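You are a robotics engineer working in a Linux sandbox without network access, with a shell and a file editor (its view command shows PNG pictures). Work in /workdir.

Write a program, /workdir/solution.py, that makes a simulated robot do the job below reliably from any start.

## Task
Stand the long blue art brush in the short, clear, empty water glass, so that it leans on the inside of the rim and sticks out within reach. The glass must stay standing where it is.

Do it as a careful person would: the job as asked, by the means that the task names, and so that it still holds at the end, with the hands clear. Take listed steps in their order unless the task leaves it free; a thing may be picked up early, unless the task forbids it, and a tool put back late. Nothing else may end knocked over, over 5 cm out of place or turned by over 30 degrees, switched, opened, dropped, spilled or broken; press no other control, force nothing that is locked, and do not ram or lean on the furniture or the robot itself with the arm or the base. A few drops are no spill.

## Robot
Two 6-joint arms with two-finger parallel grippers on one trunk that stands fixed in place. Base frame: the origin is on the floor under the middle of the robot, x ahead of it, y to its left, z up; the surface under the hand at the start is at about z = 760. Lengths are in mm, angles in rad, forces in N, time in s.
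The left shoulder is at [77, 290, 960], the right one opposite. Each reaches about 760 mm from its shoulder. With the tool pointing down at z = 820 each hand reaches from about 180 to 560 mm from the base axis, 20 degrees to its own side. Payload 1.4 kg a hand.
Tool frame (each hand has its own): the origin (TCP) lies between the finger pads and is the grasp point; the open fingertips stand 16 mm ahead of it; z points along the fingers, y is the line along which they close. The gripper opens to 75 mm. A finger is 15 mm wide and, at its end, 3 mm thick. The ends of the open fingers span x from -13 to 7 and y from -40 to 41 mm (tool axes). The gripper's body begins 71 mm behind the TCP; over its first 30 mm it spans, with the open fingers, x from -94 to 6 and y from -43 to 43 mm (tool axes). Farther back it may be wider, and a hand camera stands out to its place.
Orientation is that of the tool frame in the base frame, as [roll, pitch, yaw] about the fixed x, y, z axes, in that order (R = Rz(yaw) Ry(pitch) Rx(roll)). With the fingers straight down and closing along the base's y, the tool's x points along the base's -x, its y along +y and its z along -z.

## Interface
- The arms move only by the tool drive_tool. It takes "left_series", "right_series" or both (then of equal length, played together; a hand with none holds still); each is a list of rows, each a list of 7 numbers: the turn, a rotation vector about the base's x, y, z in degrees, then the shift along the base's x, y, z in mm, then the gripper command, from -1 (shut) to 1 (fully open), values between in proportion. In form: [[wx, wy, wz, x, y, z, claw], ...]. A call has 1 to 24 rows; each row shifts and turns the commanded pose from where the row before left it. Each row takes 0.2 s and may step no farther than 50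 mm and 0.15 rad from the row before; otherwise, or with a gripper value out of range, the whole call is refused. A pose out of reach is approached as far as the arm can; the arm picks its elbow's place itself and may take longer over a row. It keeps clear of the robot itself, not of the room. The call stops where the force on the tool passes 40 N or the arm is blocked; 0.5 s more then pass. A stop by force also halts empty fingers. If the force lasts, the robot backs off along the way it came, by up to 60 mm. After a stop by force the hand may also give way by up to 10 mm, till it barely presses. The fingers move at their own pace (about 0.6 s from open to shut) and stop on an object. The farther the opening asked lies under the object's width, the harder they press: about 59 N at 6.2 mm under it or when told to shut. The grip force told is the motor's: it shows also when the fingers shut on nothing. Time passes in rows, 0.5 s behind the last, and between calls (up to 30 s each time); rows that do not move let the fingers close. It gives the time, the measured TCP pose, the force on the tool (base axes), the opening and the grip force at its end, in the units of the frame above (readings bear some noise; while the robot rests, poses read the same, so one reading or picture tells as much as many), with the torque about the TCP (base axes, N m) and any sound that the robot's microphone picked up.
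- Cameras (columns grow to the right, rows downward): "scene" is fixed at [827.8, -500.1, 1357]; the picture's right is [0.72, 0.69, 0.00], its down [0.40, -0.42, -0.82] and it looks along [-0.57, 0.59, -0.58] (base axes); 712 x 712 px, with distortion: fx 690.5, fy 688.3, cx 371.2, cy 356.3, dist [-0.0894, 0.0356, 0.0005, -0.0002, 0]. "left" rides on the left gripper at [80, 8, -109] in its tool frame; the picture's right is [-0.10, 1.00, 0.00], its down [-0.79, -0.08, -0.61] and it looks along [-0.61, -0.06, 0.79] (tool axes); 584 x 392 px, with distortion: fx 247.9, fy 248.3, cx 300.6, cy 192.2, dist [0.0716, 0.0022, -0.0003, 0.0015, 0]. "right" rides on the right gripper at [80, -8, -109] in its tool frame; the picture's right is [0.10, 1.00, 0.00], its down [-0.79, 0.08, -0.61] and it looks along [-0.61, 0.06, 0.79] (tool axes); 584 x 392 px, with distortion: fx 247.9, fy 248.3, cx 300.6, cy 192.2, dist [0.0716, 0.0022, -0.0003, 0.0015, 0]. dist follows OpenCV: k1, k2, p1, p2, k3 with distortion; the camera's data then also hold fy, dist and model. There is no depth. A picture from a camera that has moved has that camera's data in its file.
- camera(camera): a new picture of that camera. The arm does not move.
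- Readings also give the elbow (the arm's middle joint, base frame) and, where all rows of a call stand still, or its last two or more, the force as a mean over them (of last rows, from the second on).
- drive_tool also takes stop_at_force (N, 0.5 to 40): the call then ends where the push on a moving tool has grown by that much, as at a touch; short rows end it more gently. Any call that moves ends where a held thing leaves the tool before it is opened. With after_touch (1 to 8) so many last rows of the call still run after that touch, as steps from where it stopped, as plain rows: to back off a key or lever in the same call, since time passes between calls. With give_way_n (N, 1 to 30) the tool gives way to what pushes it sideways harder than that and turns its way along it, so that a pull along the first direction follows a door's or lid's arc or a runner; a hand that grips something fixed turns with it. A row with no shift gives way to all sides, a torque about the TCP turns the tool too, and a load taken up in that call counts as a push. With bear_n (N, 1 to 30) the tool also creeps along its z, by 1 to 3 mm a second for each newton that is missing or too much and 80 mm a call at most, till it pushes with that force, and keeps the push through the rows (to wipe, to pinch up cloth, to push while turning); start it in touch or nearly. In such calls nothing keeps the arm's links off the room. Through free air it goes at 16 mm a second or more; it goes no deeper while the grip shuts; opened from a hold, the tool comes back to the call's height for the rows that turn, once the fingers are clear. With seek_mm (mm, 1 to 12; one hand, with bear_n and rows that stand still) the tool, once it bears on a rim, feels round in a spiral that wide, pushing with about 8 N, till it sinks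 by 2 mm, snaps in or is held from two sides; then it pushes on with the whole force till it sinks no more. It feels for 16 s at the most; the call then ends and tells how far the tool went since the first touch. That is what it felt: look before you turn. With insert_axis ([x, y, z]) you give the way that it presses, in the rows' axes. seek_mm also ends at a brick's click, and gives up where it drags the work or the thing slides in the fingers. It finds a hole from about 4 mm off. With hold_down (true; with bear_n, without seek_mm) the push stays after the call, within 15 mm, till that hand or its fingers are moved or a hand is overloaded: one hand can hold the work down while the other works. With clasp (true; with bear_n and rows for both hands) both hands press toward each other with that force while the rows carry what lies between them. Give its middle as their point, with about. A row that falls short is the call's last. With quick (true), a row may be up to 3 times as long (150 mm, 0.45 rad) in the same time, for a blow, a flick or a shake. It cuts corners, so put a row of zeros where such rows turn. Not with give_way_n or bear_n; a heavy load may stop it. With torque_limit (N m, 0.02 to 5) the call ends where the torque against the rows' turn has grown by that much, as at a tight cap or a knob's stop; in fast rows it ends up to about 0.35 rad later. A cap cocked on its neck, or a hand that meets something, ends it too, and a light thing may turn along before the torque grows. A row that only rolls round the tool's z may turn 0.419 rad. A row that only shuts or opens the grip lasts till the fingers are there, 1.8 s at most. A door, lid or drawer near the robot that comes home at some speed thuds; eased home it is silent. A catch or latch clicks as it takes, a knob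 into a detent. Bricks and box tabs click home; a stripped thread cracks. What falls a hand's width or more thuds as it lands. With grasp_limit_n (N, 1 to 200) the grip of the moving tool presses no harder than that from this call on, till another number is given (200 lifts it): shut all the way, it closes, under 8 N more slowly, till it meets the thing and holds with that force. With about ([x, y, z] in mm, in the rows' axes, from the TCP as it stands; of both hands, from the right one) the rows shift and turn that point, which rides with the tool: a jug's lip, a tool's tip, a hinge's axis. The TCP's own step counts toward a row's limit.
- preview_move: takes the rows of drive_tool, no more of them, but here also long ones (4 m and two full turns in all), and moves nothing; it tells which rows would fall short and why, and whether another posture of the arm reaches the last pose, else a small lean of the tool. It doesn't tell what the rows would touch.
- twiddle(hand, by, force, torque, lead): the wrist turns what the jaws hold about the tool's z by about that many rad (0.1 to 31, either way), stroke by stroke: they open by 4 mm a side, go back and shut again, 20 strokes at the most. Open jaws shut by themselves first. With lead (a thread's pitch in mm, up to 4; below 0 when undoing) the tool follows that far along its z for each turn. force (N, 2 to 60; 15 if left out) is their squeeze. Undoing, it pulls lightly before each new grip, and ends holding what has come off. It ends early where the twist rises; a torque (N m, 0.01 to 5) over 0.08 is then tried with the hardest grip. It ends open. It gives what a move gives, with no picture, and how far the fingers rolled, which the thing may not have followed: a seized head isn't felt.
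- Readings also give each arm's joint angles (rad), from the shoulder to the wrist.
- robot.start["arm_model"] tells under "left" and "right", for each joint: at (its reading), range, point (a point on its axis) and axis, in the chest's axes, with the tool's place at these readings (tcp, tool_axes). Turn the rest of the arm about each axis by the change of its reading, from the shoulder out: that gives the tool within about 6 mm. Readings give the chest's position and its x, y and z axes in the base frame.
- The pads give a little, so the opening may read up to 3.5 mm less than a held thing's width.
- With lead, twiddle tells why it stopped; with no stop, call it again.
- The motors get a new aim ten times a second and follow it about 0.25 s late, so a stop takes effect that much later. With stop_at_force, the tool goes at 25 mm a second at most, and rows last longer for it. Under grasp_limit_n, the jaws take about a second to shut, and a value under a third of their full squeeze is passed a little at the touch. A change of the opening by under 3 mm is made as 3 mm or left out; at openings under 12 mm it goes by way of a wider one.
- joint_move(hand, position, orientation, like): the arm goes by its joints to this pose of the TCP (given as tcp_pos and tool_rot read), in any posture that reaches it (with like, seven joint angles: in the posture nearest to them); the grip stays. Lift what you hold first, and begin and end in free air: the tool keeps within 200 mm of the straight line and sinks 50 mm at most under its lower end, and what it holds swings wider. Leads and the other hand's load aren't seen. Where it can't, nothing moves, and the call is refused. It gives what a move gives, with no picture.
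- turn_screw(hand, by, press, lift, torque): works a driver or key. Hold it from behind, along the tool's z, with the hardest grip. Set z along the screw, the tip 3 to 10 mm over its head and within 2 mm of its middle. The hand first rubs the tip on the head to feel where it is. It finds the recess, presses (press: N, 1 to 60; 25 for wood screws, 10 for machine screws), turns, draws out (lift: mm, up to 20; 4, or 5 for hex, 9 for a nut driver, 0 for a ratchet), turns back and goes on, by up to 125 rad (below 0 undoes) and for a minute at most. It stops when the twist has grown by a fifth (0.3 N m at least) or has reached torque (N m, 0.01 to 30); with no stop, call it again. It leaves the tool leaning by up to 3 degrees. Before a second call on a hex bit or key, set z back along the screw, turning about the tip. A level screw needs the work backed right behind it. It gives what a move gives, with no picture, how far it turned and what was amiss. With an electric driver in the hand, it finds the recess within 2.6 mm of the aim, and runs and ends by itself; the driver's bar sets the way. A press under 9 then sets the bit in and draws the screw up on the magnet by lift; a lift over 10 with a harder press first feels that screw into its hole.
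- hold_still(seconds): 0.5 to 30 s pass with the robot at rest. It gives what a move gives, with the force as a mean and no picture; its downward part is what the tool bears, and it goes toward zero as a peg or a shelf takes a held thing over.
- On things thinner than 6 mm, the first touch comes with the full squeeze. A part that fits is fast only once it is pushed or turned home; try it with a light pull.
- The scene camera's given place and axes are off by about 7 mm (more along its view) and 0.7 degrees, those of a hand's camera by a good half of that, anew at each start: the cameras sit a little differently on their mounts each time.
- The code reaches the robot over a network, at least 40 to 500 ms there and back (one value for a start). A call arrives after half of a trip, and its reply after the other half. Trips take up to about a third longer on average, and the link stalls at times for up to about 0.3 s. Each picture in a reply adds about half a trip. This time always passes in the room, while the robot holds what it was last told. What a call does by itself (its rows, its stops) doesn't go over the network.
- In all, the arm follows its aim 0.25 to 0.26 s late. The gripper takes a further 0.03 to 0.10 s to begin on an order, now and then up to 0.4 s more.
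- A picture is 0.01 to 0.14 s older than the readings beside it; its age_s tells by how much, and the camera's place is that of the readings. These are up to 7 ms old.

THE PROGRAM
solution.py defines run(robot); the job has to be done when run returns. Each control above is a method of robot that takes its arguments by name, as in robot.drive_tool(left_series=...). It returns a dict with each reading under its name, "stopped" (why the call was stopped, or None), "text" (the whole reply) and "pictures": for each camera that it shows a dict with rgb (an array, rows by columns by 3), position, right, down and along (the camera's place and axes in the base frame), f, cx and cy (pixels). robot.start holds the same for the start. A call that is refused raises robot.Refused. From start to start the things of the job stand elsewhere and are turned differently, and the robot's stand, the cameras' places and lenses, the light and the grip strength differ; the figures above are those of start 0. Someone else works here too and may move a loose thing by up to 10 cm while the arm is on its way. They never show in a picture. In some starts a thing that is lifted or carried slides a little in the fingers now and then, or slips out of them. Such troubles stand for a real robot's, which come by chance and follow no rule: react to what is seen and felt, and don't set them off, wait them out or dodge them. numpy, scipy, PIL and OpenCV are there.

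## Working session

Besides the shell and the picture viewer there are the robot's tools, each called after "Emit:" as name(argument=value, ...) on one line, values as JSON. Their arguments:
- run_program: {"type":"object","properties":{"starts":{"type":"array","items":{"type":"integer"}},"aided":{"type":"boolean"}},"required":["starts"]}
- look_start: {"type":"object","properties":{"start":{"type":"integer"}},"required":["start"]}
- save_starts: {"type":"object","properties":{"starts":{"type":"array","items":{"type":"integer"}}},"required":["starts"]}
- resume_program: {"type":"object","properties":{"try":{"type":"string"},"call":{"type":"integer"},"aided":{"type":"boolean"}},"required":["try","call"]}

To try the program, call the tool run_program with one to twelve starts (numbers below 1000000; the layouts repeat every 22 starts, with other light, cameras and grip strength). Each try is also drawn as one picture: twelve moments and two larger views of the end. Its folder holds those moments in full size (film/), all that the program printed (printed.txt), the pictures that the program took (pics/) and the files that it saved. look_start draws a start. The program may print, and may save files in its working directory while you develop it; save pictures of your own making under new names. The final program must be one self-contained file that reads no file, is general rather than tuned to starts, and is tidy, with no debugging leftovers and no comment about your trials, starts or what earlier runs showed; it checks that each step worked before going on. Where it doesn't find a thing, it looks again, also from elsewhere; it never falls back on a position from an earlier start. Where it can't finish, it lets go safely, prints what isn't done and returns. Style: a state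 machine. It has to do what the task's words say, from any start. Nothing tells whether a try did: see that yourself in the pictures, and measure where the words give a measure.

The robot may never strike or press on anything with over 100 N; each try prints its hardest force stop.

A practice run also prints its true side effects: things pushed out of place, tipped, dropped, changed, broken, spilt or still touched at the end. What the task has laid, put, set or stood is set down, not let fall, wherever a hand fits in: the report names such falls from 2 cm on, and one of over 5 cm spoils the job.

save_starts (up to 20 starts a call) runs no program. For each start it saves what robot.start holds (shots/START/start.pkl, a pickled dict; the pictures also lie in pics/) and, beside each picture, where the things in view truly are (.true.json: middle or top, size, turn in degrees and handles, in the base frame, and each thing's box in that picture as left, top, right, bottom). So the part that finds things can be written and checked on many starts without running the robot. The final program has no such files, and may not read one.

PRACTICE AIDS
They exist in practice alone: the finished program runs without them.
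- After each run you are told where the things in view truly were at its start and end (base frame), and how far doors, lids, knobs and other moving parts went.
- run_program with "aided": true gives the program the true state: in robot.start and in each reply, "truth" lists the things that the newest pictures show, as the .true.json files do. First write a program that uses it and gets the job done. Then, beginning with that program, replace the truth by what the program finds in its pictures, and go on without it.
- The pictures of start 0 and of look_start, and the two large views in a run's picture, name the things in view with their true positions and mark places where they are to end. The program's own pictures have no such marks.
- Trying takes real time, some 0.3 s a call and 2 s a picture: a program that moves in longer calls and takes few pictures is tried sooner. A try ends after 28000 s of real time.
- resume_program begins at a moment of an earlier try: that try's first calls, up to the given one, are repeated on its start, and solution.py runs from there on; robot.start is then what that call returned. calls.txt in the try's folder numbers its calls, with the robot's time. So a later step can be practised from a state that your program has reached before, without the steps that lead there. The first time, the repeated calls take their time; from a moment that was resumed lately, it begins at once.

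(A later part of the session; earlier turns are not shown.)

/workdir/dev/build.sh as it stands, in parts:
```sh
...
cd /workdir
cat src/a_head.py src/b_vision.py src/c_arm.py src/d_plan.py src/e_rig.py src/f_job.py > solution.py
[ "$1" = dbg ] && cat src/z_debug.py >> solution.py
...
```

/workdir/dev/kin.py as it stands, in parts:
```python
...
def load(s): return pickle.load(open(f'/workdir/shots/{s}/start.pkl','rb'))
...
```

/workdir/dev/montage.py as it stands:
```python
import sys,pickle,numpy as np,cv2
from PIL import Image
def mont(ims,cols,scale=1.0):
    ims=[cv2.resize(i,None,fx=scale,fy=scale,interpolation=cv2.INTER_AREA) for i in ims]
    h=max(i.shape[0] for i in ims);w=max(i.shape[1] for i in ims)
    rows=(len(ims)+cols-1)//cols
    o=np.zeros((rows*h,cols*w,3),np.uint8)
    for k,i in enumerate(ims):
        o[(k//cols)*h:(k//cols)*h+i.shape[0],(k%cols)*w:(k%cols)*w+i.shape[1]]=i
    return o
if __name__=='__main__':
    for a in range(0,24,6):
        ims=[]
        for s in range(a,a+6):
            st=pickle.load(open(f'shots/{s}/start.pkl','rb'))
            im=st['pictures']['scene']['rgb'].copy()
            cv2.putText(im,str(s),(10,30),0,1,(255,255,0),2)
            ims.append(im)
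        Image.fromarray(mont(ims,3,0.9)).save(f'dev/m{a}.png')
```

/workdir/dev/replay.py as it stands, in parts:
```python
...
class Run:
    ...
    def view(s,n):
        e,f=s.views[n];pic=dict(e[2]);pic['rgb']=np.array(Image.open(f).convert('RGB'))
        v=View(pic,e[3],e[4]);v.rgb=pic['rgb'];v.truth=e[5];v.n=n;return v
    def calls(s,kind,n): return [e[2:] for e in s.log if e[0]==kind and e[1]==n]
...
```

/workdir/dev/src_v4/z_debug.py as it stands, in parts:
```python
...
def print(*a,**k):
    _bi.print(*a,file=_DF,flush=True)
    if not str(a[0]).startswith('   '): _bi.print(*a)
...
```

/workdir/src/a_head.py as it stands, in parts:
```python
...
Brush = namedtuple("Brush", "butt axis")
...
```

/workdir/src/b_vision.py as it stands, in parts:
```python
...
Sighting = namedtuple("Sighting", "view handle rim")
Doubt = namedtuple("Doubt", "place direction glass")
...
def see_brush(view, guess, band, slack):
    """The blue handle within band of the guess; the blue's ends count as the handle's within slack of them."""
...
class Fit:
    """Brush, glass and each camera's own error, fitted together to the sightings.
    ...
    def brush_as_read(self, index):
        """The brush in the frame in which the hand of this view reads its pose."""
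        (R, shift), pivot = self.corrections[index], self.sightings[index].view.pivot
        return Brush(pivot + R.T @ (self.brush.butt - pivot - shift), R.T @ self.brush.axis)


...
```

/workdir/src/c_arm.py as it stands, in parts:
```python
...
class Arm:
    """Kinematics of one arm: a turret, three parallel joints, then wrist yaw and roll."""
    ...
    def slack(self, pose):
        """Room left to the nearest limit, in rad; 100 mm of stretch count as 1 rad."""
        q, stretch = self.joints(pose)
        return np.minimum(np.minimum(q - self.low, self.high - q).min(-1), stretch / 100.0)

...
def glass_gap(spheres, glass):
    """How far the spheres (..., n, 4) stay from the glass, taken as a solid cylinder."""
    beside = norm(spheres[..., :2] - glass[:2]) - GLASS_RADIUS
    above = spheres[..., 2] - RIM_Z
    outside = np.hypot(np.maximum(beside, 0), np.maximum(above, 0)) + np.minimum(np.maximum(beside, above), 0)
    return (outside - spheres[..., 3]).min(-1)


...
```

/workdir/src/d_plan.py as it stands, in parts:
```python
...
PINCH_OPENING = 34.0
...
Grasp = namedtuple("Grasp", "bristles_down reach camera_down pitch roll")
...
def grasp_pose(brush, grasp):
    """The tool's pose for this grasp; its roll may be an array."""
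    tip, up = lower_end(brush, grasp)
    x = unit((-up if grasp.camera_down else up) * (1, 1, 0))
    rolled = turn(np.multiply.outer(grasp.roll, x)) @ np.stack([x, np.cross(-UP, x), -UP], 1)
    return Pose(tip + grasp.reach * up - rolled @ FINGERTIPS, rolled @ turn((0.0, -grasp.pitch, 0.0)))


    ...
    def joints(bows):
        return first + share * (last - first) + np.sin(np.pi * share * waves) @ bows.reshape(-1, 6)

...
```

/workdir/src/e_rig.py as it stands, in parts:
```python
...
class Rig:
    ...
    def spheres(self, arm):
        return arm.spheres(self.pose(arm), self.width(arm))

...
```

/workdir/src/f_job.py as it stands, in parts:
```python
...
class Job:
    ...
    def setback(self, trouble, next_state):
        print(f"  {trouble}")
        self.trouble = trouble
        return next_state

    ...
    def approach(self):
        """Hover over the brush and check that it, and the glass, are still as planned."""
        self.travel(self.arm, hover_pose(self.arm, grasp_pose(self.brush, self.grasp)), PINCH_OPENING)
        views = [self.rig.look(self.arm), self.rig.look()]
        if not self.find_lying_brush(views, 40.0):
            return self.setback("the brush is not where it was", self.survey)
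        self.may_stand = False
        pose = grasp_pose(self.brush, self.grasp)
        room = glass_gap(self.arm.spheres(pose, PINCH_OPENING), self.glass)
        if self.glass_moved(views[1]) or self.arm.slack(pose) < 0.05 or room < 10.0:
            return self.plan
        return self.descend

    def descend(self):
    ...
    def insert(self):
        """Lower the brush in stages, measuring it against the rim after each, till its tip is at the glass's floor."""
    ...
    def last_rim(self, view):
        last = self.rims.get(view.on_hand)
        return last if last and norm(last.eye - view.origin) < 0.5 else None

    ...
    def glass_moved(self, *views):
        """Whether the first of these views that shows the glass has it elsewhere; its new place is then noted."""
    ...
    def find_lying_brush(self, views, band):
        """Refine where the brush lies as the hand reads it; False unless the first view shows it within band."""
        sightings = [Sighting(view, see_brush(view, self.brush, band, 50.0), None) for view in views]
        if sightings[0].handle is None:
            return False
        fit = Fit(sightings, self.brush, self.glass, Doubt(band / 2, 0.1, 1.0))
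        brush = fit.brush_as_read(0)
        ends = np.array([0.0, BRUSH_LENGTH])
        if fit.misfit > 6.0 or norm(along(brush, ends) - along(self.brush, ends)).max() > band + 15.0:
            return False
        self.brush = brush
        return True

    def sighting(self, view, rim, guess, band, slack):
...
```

```bash
cd /workdir && for s in 223 25; do echo == $s; grep -v "seen \[" runs/017_start$s/debug.txt | sed '/^carry/q' | grep -v "keys\|rim #" | sed 's/ glass \[.*//; s/\[225.0.*//' | cut -c1-150; done; grep PLAN runs/017*/debug.txt
```

```text
== 223
survey
     FIT mis 1.3 mid [647.  129.  764.6] d [7.2 4.1 0.1] dang 0.2
       TRUE [627.0, 128.0, 765.0] -142.0 0 
plan
     PLAN left Grasp(bristles_down=False, reach=156.0, camera_down=False, pitch=10, roll=30)
post_lookout
   #3 right rows 11 t 6.4 p [ 529.2 -156.5 1025.6] lag [-3.5  0.8  1.9] tw 0.009 st 46 F [-9.0, -2.5, -5.4] w 0.0  
approach
   #6 left rows 15 t 13.0 p [593.4 122.1 845.3] lag [2.8 3.  7.8] tw 0.014 st 63 F [2.5, 0.2, 1.6] w 34.4  
     FIT mis 1.1 mid [641.5 126.  764.7] d [-5.5 -3.   0. ] dang 0.5
       TRUE [627.0, 128.0, 765.0] -142.0 0 
plan
     PLAN left Grasp(bristles_down=True, reach=146.0, camera_down=True, pitch=10, roll=30)
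post_lookout
   #10 right rows 4 t 18.6 p [ 525.8 -235.  1019.3] lag [ 1.2 -0.8 -2.7] tw 0.013 st 75 F [9.3, 0.8, 3.1] w 0.0  
approach
   #13 left rows 12 t 24.7 p [634.7 161.7 838.7] lag [ 1.6 -2.1  8.3] tw 0.024 st 33 F [-0.8, 1.4, 2.0] w 34.4  
     FIT mis 1.7 mid [638.2 122.3 764.4] d [ 7.7 -4.4  4.6] dang 4.0
       TRUE [627.0, 128.0, 765.0] -142.0 0 
descend
   #16 left rows 5 t 28.5 p [635.7 145.8 801.4] lag [-0.7  2.   4.9] tw 0.007 st 26 F [-5.5, 1.2, 1.4] w 34.4  
   #17 left rows 2 t 29.9 p [638.6 141.9 803. ] lag [-0.1  2.2  3.1] tw 0.004 st 26 F [-7.0, 1.6, 0.5] w 34.4  
  the brush is not under the hand
step_back
   #19 left rows 4 t 32.4 p [621.6 149.5 860.4] lag [ 1.7 -3.7 -5.5] tw 0.003 st 35 F [6.3, -1.0, 0.0] w 34.4  
survey
     FIT mis 1.3 mid [692.  198.5 764.5] d [ 9.8  5.6 -0. ] dang 0.1
       TRUE [673.0, 198.0, 765.0] -145.0 0 
plan
     PLAN left Grasp(bristles_down=False, reach=156.0, camera_down=False, pitch=30, roll=16)
post_lookout
   #22 right rows 4 t 37.0 p [ 567.1 -168.7  998.6] lag [-1.  -2.9  4.7] tw 0.017 st 39 F [-8.1, -1.2, -2.6] w 0.0  
approach
   #25 left rows 9 t 42.4 p [637.4 172.5 846.1] lag [5.7 0.3 8.6] tw 0.021 st 43 F [3.9, -0.5, 0.7] w 34.4  
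     FIT mis 0.9 mid [684.1 194.  764.5] d [-7.9 -4.5 -0. ] dang 0.1
       TRUE [673.0, 198.0, 765.0] -145.0 0 
descend
   #28 left rows 5 t 46.4 p [635.  172.4 805. ] lag [2.4 0.4 9.3] tw 0.020 st 43 F [-0.5, 1.1, 1.9] w 34.4  
     FIT mis 1.3 mid [682.2 200.6 764.3] d [4.5 3.5 2.9] dang 1.2
       TRUE [673.0, 198.0, 765.0] -145.0 0 
   #30 left rows 2 t 48.7 p [634.9 172.2 793.7] lag [1.5 0.7 9.3] tw 0.019 st 44 F [6.5, -0.8, 0.7] w 34.4  
   #31 left rows 5 t 50.7 p [633.6 172.3 776.5] lag [-0.7  1.  11. ] tw 0.004 st 45 F [-13.5, 4.1, 4.3] w 34.6  
   #32 left rows 3 t 52.2 p [633.7 172.6 776.4] lag [-0.6  1.3 15.9] tw 0.004 st 45 F [-6.1, 1.1, 4.9] w 34.6  
   #33 left rows 2 t 53.6 p [635.3 172.4 777.5] lag [ 1.   1.1 10.1] tw 0.003 st 45 F [-6.3, 1.4, 2.4] w 34.4  
pinch
   #35 left rows 4 t 56.3 p [637.3 172.  775.6] lag [3.  0.7 8.2] tw 0.012 st 45 F [-2.8, 1.3, 2.6] w 20.4  
   #36 left rows 3 t 57.8 p [637.2 172.  775.4] lag [ 2.9  0.7 13. ] tw 0.012 st 45 F [-0.5, 0.1, 3.6] w 20.5  
   #37 left rows 3 t 59.4 p [637.1 171.4 774.8] lag [ 2.8  0.1 17.4] tw 0.012 st 46 F [-2.5, 0.8, 5.4] w 20.5  
   #38 left rows 4 t 61.1 p [638.8 171.7 774.1] lag [ 4.5  0.4 16.7] tw 0.021 st 46 F [-5.4, 1.4, 4.8] w 12.6  
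   #39 left rows 3 t 62.7 p [638.7 171.3 774. ] lag [ 4.4  0.  21.6] tw 0.022 st 46 F [-4.6, 2.0, 5.4] w 12.7  
   #40 left rows 6 t 69.9 p [639.9 171.2 773.2] lag [ 5.6 -0.1 20.8] tw 0.031 st 46 F [-4.3, 1.0, 5.3] w 7.2  
   #41 left rows 9 t 72.7 p [616.2 167.9 827.2] lag [ 0.5  2.  -8.5] tw 0.011 st 57 F [5.3, -0.4, -1.1] w 7.2  
carry
== 25
survey
     FIT mis 0.9 mid [624.8 133.3 764.8] d [-5.4  1.6  0.3] dang 0.3
       TRUE [627.0, 128.0, 765.0] -142.0 0 
plan
     PLAN left Grasp(bristles_down=False, reach=146.0, camera_down=False, pitch=10, roll=20)
post_lookout
   #3 right rows 14 t 5.7 p [ 534.1 -210.7 1023. ] lag [-1.9 -2.2  1. ] tw 0.009 st 32 F [-12.2, 1.1, -6.0] w 0.0  
approach
   #6 left rows 12 t 10.2 p [580.4 127.7 846.3] lag [-1.   4.8  4.7] tw 0.004 st 39 F [-5.2, 2.0, 0.6] w 34.2  
     FIT mis 1.3 mid [634.8 132.1 764.2] d [10.1 -1.2 -0.5] dang 0.5
       TRUE [627.0, 128.0, 765.0] -142.0 0 
plan
     PLAN left Grasp(bristles_down=False, reach=146.0, camera_down=True, pitch=-15, roll=-8)
post_lookout
   #10 right rows 7 t 14.3 p [ 477.2 -164.  1019.7] lag [ 0.9  0.1 -4. ] tw 0.007 st 90 F [-1.3, 0.0, -1.7] w 0.0  
approach
   #13 left rows 24 t 21.3 p [636.3 216.5 925.9] lag [ 50.8 114.2  86.1] tw 0.634 st 36 F [8.6, -2.6, 1.9] w 34.2  
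   #14 left rows 6 t 23.1 p [586.5 105.5 845.2] lag [1.  3.2 5.4] tw 0.014 st 36 F [-10.1, 5.4, -0.6] w 34.2  
     FIT mis 1.3 mid [629.6 130.2 764.4] d [5.9 4.5 6.2] dang 5.6
       TRUE [627.0, 128.0, 765.0] -142.0 0 
descend
   #17 left rows 5 t 25.5 p [597.1 110.6 807. ] lag [ 1.6 -3.   8.3] tw 0.018 st 38 F [-4.0, 1.6, 0.9] w 34.2  
   #18 left rows 2 t 26.4 p [596.5 117.  800.9] lag [ 1.6 -2.8  5. ] tw 0.015 st 39 F [2.7, -1.2, 0.5] w 34.2  
  the brush is not under the hand
step_back
   #20 left rows 4 t 28.0 p [582.1 115.7 857.9] lag [ -2.6   1.5 -10.2] tw 0.019 st 35 F [7.8, -4.3, -1.5] w 34.2  
survey
     FIT mis 0.9 mid [632.9  40.7 764.7] d [-5.3  0.5  0.2] dang 0.3
       TRUE [635.0, 36.0, 765.0] -131.0 36 
plan
     PLAN right Grasp(bristles_down=False, reach=166.0, camera_down=False, pitch=40, roll=-2)
post_lookout
   #23 left rows 17 t 34.2 p [ 509.9  220.2 1057.5] lag [ 3.4 -2.2 -4. ] tw 0.012 st 50 F [4.8, -0.8, 1.6] w 0.0  
approach
   #26 right rows 12 t 38.7 p [584.9 -24.2 840.9] lag [ 2.8 -2.5  5.3] tw 0.014 st 45 F [-6.9, -3.7, 1.3] w 34.0  
     FIT mis 1.0 mid [643.   44.2 764.9] d [10.1  3.5  0.1] dang 0.3
       TRUE [635.0, 36.0, 765.0] -131.0 36 
descend
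   #29 right rows 6 t 41.3 p [607.4   5.4 805.1] lag [ 2.3 -2.1  5.7] tw 0.019 st 14 F [-15.7, -7.7, 1.0] w 34.0  
     FIT mis 0.7 mid [643.4  50.3 764.8] d [ 2.1  3.  -1.1] dang 0.4
       TRUE [635.0, 36.0, 765.0] -131.0 36 
   #31 right rows 2 t 42.6 p [607.3   7.3 792.8] lag [ 0.6 -2.7  4.4] tw 0.011 st 12 F [-8.3, -5.4, 1.0] w 34.0  
   #32 right rows 5 t 44.2 p [611.8  10.3 780.9] lag [ 3.4 -0.3 10.2] tw 0.013 st 13 F [3.9, 1.3, 2.0] w 34.0  
   #33 right rows 3 t 45.4 p [611.8  10.4 780.4] lag [ 3.4 -0.2 14.7] tw 0.016 st 13 F [6.0, 1.8, 3.7] w 33.8  
   #34 right rows 2 t 46.4 p [611.8  10.2 780.8] lag [ 3.4 -0.4  9.4] tw 0.016 st 13 F [3.6, 0.4, 2.6] w 34.0  
pinch
   #36 right rows 6 t 48.6 p [612.8  10.2 779.9] lag [ 4.4 -0.4  8.5] tw 0.024 st 13 F [2.6, 0.5, 0.9] w 7.4  
   #37 right rows 8 t 50.8 p [594.8  -9.8 831.5] lag [-0.9  2.  -8.3] tw 0.016 st 28 F [9.9, 4.8, -1.7] w 7.4  
carry
runs/017_start223/debug.txt:     PLAN left Grasp(bristles_down=False, reach=156.0, camera_down=False, pitch=10, roll=30)
runs/017_start223/debug.txt:     PLAN left Grasp(bristles_down=True, reach=146.0, camera_down=True, pitch=10, roll=30)
runs/017_start223/debug.txt:     PLAN left Grasp(bristles_down=False, reach=156.0, camera_down=False, pitch=30, roll=16)
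runs/017_start25/debug.txt:     PLAN left Grasp(bristles_down=False, reach=146.0, camera_down=False, pitch=10, roll=20)
runs/017_start25/debug.txt:     PLAN left Grasp(bristles_down=False, reach=146.0, camera_down=True, pitch=-15, roll=-8)
runs/017_start25/debug.txt:     PLAN right Grasp(bristles_down=False, reach=166.0, camera_down=False, pitch=40, roll=-2)
runs/017_start3/debug.txt:     PLAN left Grasp(bristles_down=False, reach=146.0, camera_down=False, pitch=10, roll=22)
runs/017_start47/debug.txt:     PLAN left Grasp(bristles_down=False, reach=146.0, camera_down=False, pitch=10, roll=22)
runs/017_start47/debug.txt:     PLAN left Grasp(bristles_down=False, reach=146.0, camera_down=True, pitch=-15, roll=-10)
```

```bash
cd /workdir && cat > dev/t11.py <<'E'
import sys;sys.path.insert(0,'/workdir/dev')
from replay import *
from kin import load
st=load(3);arms=[Arm(h,st) for h in('left','right')]
np.set_printoptions(precision=2)
for s,gr,G in (('223',(False,156.,False,10,30),(473.9,8,870)),('25',(False,146.,False,10,20),None),('47',(False,146.,False,10,22),None)):
    R=Run('17:'+s);g=Grasp(*gr[:3],*np.radians(gr[3:]))
    import re
    G=np.r_[np.array(re.search(r'glass \[([^\]]*)\]',open(R.d+'/debug.txt').read()).group(1).split(),float),870]
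    ns=[n for n in sorted(R.views) if n>5][:2];views=[R.view(n) for n in ns]
    B=Brush(*R.calls('see_brush',ns[1])[0][0])
    sg=[Sighting(v,see_brush(v,B,40.,50.),None) for v in views]
    fit=Fit(sg,B,G,Doubt(20,.1,1.));B2=fit.brush_as_read(0)
    for nm,b in (('planned',B),('fit',fit.brush),('as read',B2)):
        P=grasp_pose(b,g);q,stch=arms[0].joints(P)
        print(s,nm,P.p,'axis',b.axis,'room %.0f'%glass_gap(arms[0].spheres(P,34.),G),'slack %.2f st %.0f'%(arms[0].slack(P),stch),np.minimum(q-arms[0].low,arms[0].high-q))
    print([bool(x.handle) for x in sg],G)
E
python3 dev/t11.py
```

```text
223 planned [608.98 107.14 774.7 ] axis [-0.79 -0.61  0.  ] room 19 slack 0.51 st 51 [2.79 0.98 1.1  1.13 1.35 1.09]
223 fit [603.56 103.94 775.07] axis [-0.79 -0.61  0.01] room 14 slack 0.56 st 56 [2.79 1.01 1.14 1.15 1.36 1.07]
223 as read [593.81 102.78 772.49] axis [-0.76 -0.65  0.06] room 6 slack 0.69 st 69 [2.77 1.05 1.25 1.22 1.39 1.02]
[True, True] [473.9   8.  870. ]
25 planned [595.76 116.12 775.73] axis [-0.79 -0.61  0.  ] room 19 slack 0.34 st 34 [2.77 0.94 0.93 0.87 1.46 1.12]
25 fit [605.95 114.71 775.37] axis [-0.79 -0.61  0.01] room 23 slack 0.24 st 24 [2.77 0.88 0.82 0.81 1.46 1.11]
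25 as read [595.92 106.86 772.  ] axis [-0.75 -0.65  0.09] room 7 slack 0.35 st 35 [2.75 0.94 0.94 0.88 1.49 1.04]
[True, True] [453.3  10.2 870. ]
47 planned [594.51 118.25 775.16] axis [-0.79 -0.61 -0.  ] room 19 slack 0.42 st 42 [2.78 0.97 1.02 0.94 1.44 1.12]
47 fit [601.91 117.63 775.19] axis [-0.79 -0.61  0.01] room 21 slack 0.35 st 35 [2.78 0.94 0.95 0.91 1.44 1.11]
47 as read [596.55 106.2  774.46] axis [-0.75 -0.65  0.08] room 5 slack 0.41 st 41 [2.76 0.97 1.01 0.94 1.47 1.03]
[True, True] [452.8  14.1 870. ]
```

```bash
cd /workdir && python3 - <<'E'
def sub(p,a,b):
    s=open(p).read(); assert s.count(a)==1,(p,a,s.count(a)); open(p,'w').write(s.replace(a,b))
J='src/f_job.py'
sub(J,'''        if not self.find_lying_brush(views, 40.0):
            return self.setback("the brush is not where it was", self.survey)
        self.may_stand = False
        pose = grasp_pose(self.brush, self.grasp)
        room = glass_gap(self.arm.spheres(pose, PINCH_OPENING), self.glass)
        if self.glass_moved(views[1]) or self.arm.slack(pose) < 0.05 or room < 10.0:
            return self.plan
        return self.descend
''','''        glass_moved = self.glass_moved(views[1])
        fit = self.find_lying_brush(views, 40.0)
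        if fit is None:
            return self.setback("the brush is not where it was", self.survey)
        self.glass, self.may_stand = fit.glass, False
        room = glass_gap(self.arm.spheres(grasp_pose(fit.brush, self.grasp), PINCH_OPENING), self.glass)
        if glass_moved or room < 10.0 or self.arm.slack(grasp_pose(self.brush, self.grasp)) < 0.05:
            self.brush = fit.brush
            return self.plan
        return self.descend
''')
sub(J,'''        """Refine where the brush lies as the hand reads it; False unless the first view shows it within band."""
        sightings = [Sighting(view, see_brush(view, self.brush, band, 50.0), None) for view in views]
        if sightings[0].handle is None:
            return False
        fit = Fit(sightings, self.brush, self.glass, Doubt(band / 2, 0.1, 1.0))
''','''        """Refine where the brush lies as the hand reads it. Gives the fit, if the first view shows it within band."""
        sightings = [Sighting(view, see_brush(view, self.brush, band, 50.0), self.last_rim(view)) for view in views]
        if sightings[0].handle is None:
            return None
        fit = Fit(sightings, self.brush, self.glass, Doubt(band / 2, 0.1, 20.0))
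''')
sub(J,'''band + 15.0:
            return False
        self.brush = brush
        return True
''','''band + 15.0:
            return None
        self.brush = brush
        return fit
''')
E
cat dev/margins.py | head -50; dev/build.sh dbg
```

```text
import sys,glob,re,numpy as np
num=lambda s:[float(x) for x in re.findall(r'-?\d+\.?\d*',s)]
for d in sorted(glob.glob(f'/workdir/runs/{sys.argv[1]}_*'),key=lambda d:int(d.split('start')[1])):
    L=open(d+'/debug.txt').read().split('\n');st='';o=dict(err=[],room=[],cov=[],mis=[],plan=[],pin=[],trouble=[])
    foot=lag=w=slide=None;p0=None
    for l in L:
        if l and not l.startswith(' '): st=l
        elif l.startswith('  ') and not l.startswith('   '): o['trouble'].append(l.strip()[:40])
        if 'PLAN' in l: g=num(l);o['plan'].append(l.split()[1][0]+('B' if 'bristles_down=True' in l else 'H')+('a' if 'camera_down=True' in l else 'b')+'%d/%d/%d'%tuple(g[-3:]))
        if l.startswith('   #'):
            p=np.array(num(l.split(' p ')[1].split(']')[0]));lg=num(l.split('lag')[1].split(']')[0]);ww=num(l.split(' w ')[1])[0]
            if st=='descend': p0=p
            if st=='pinch' and p0 is not None: slide=np.linalg.norm((p-p0)[:2]);p0=None;w=ww
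            if st=='insert': lag=lg[2]
            if 'out of reach' in l: o['trouble'].append('reach@'+st)
        if st=='insert' and 'TRUE' in l:
            o['err'].append(num(l.split('rel err')[1]));foot=num(l.split(']')[2])[0]
        if st=='insert' and 'depth/' in l: o['room'].append(min(num(l.split(']')[0])[2:]))
        if st=='aim' and 'depth/' in l: o['pin']=num(l.split('pinch in tool')[1].split(']')[0])
        if st=='insert' and 'seen' in l: o['cov']=re.findall(r', (0\.\d+|1\.0)\)(?:,|\])',l)
        if 'FIT' in l and st in('aim','insert','verify'): o['mis'].append(num(l)[0])
    e=np.array(o['err'] or [[0,0,0]])
    print(d.split('start')[1].rjust(4),o['plan'],'w',w,'slide %.1f'%(slide or 0),'pin',o['pin'],'lat %.1f dz %.1f'%(np.linalg.norm(e[:,:2],axis=1).max(),e[-1,2]),'room',min(o['room'],default=None),'foot',foot,'lag',lag,'cov',o['cov'],'mis',max(o['mis'],default=None),o['trouble'])
1603 solution.py
```

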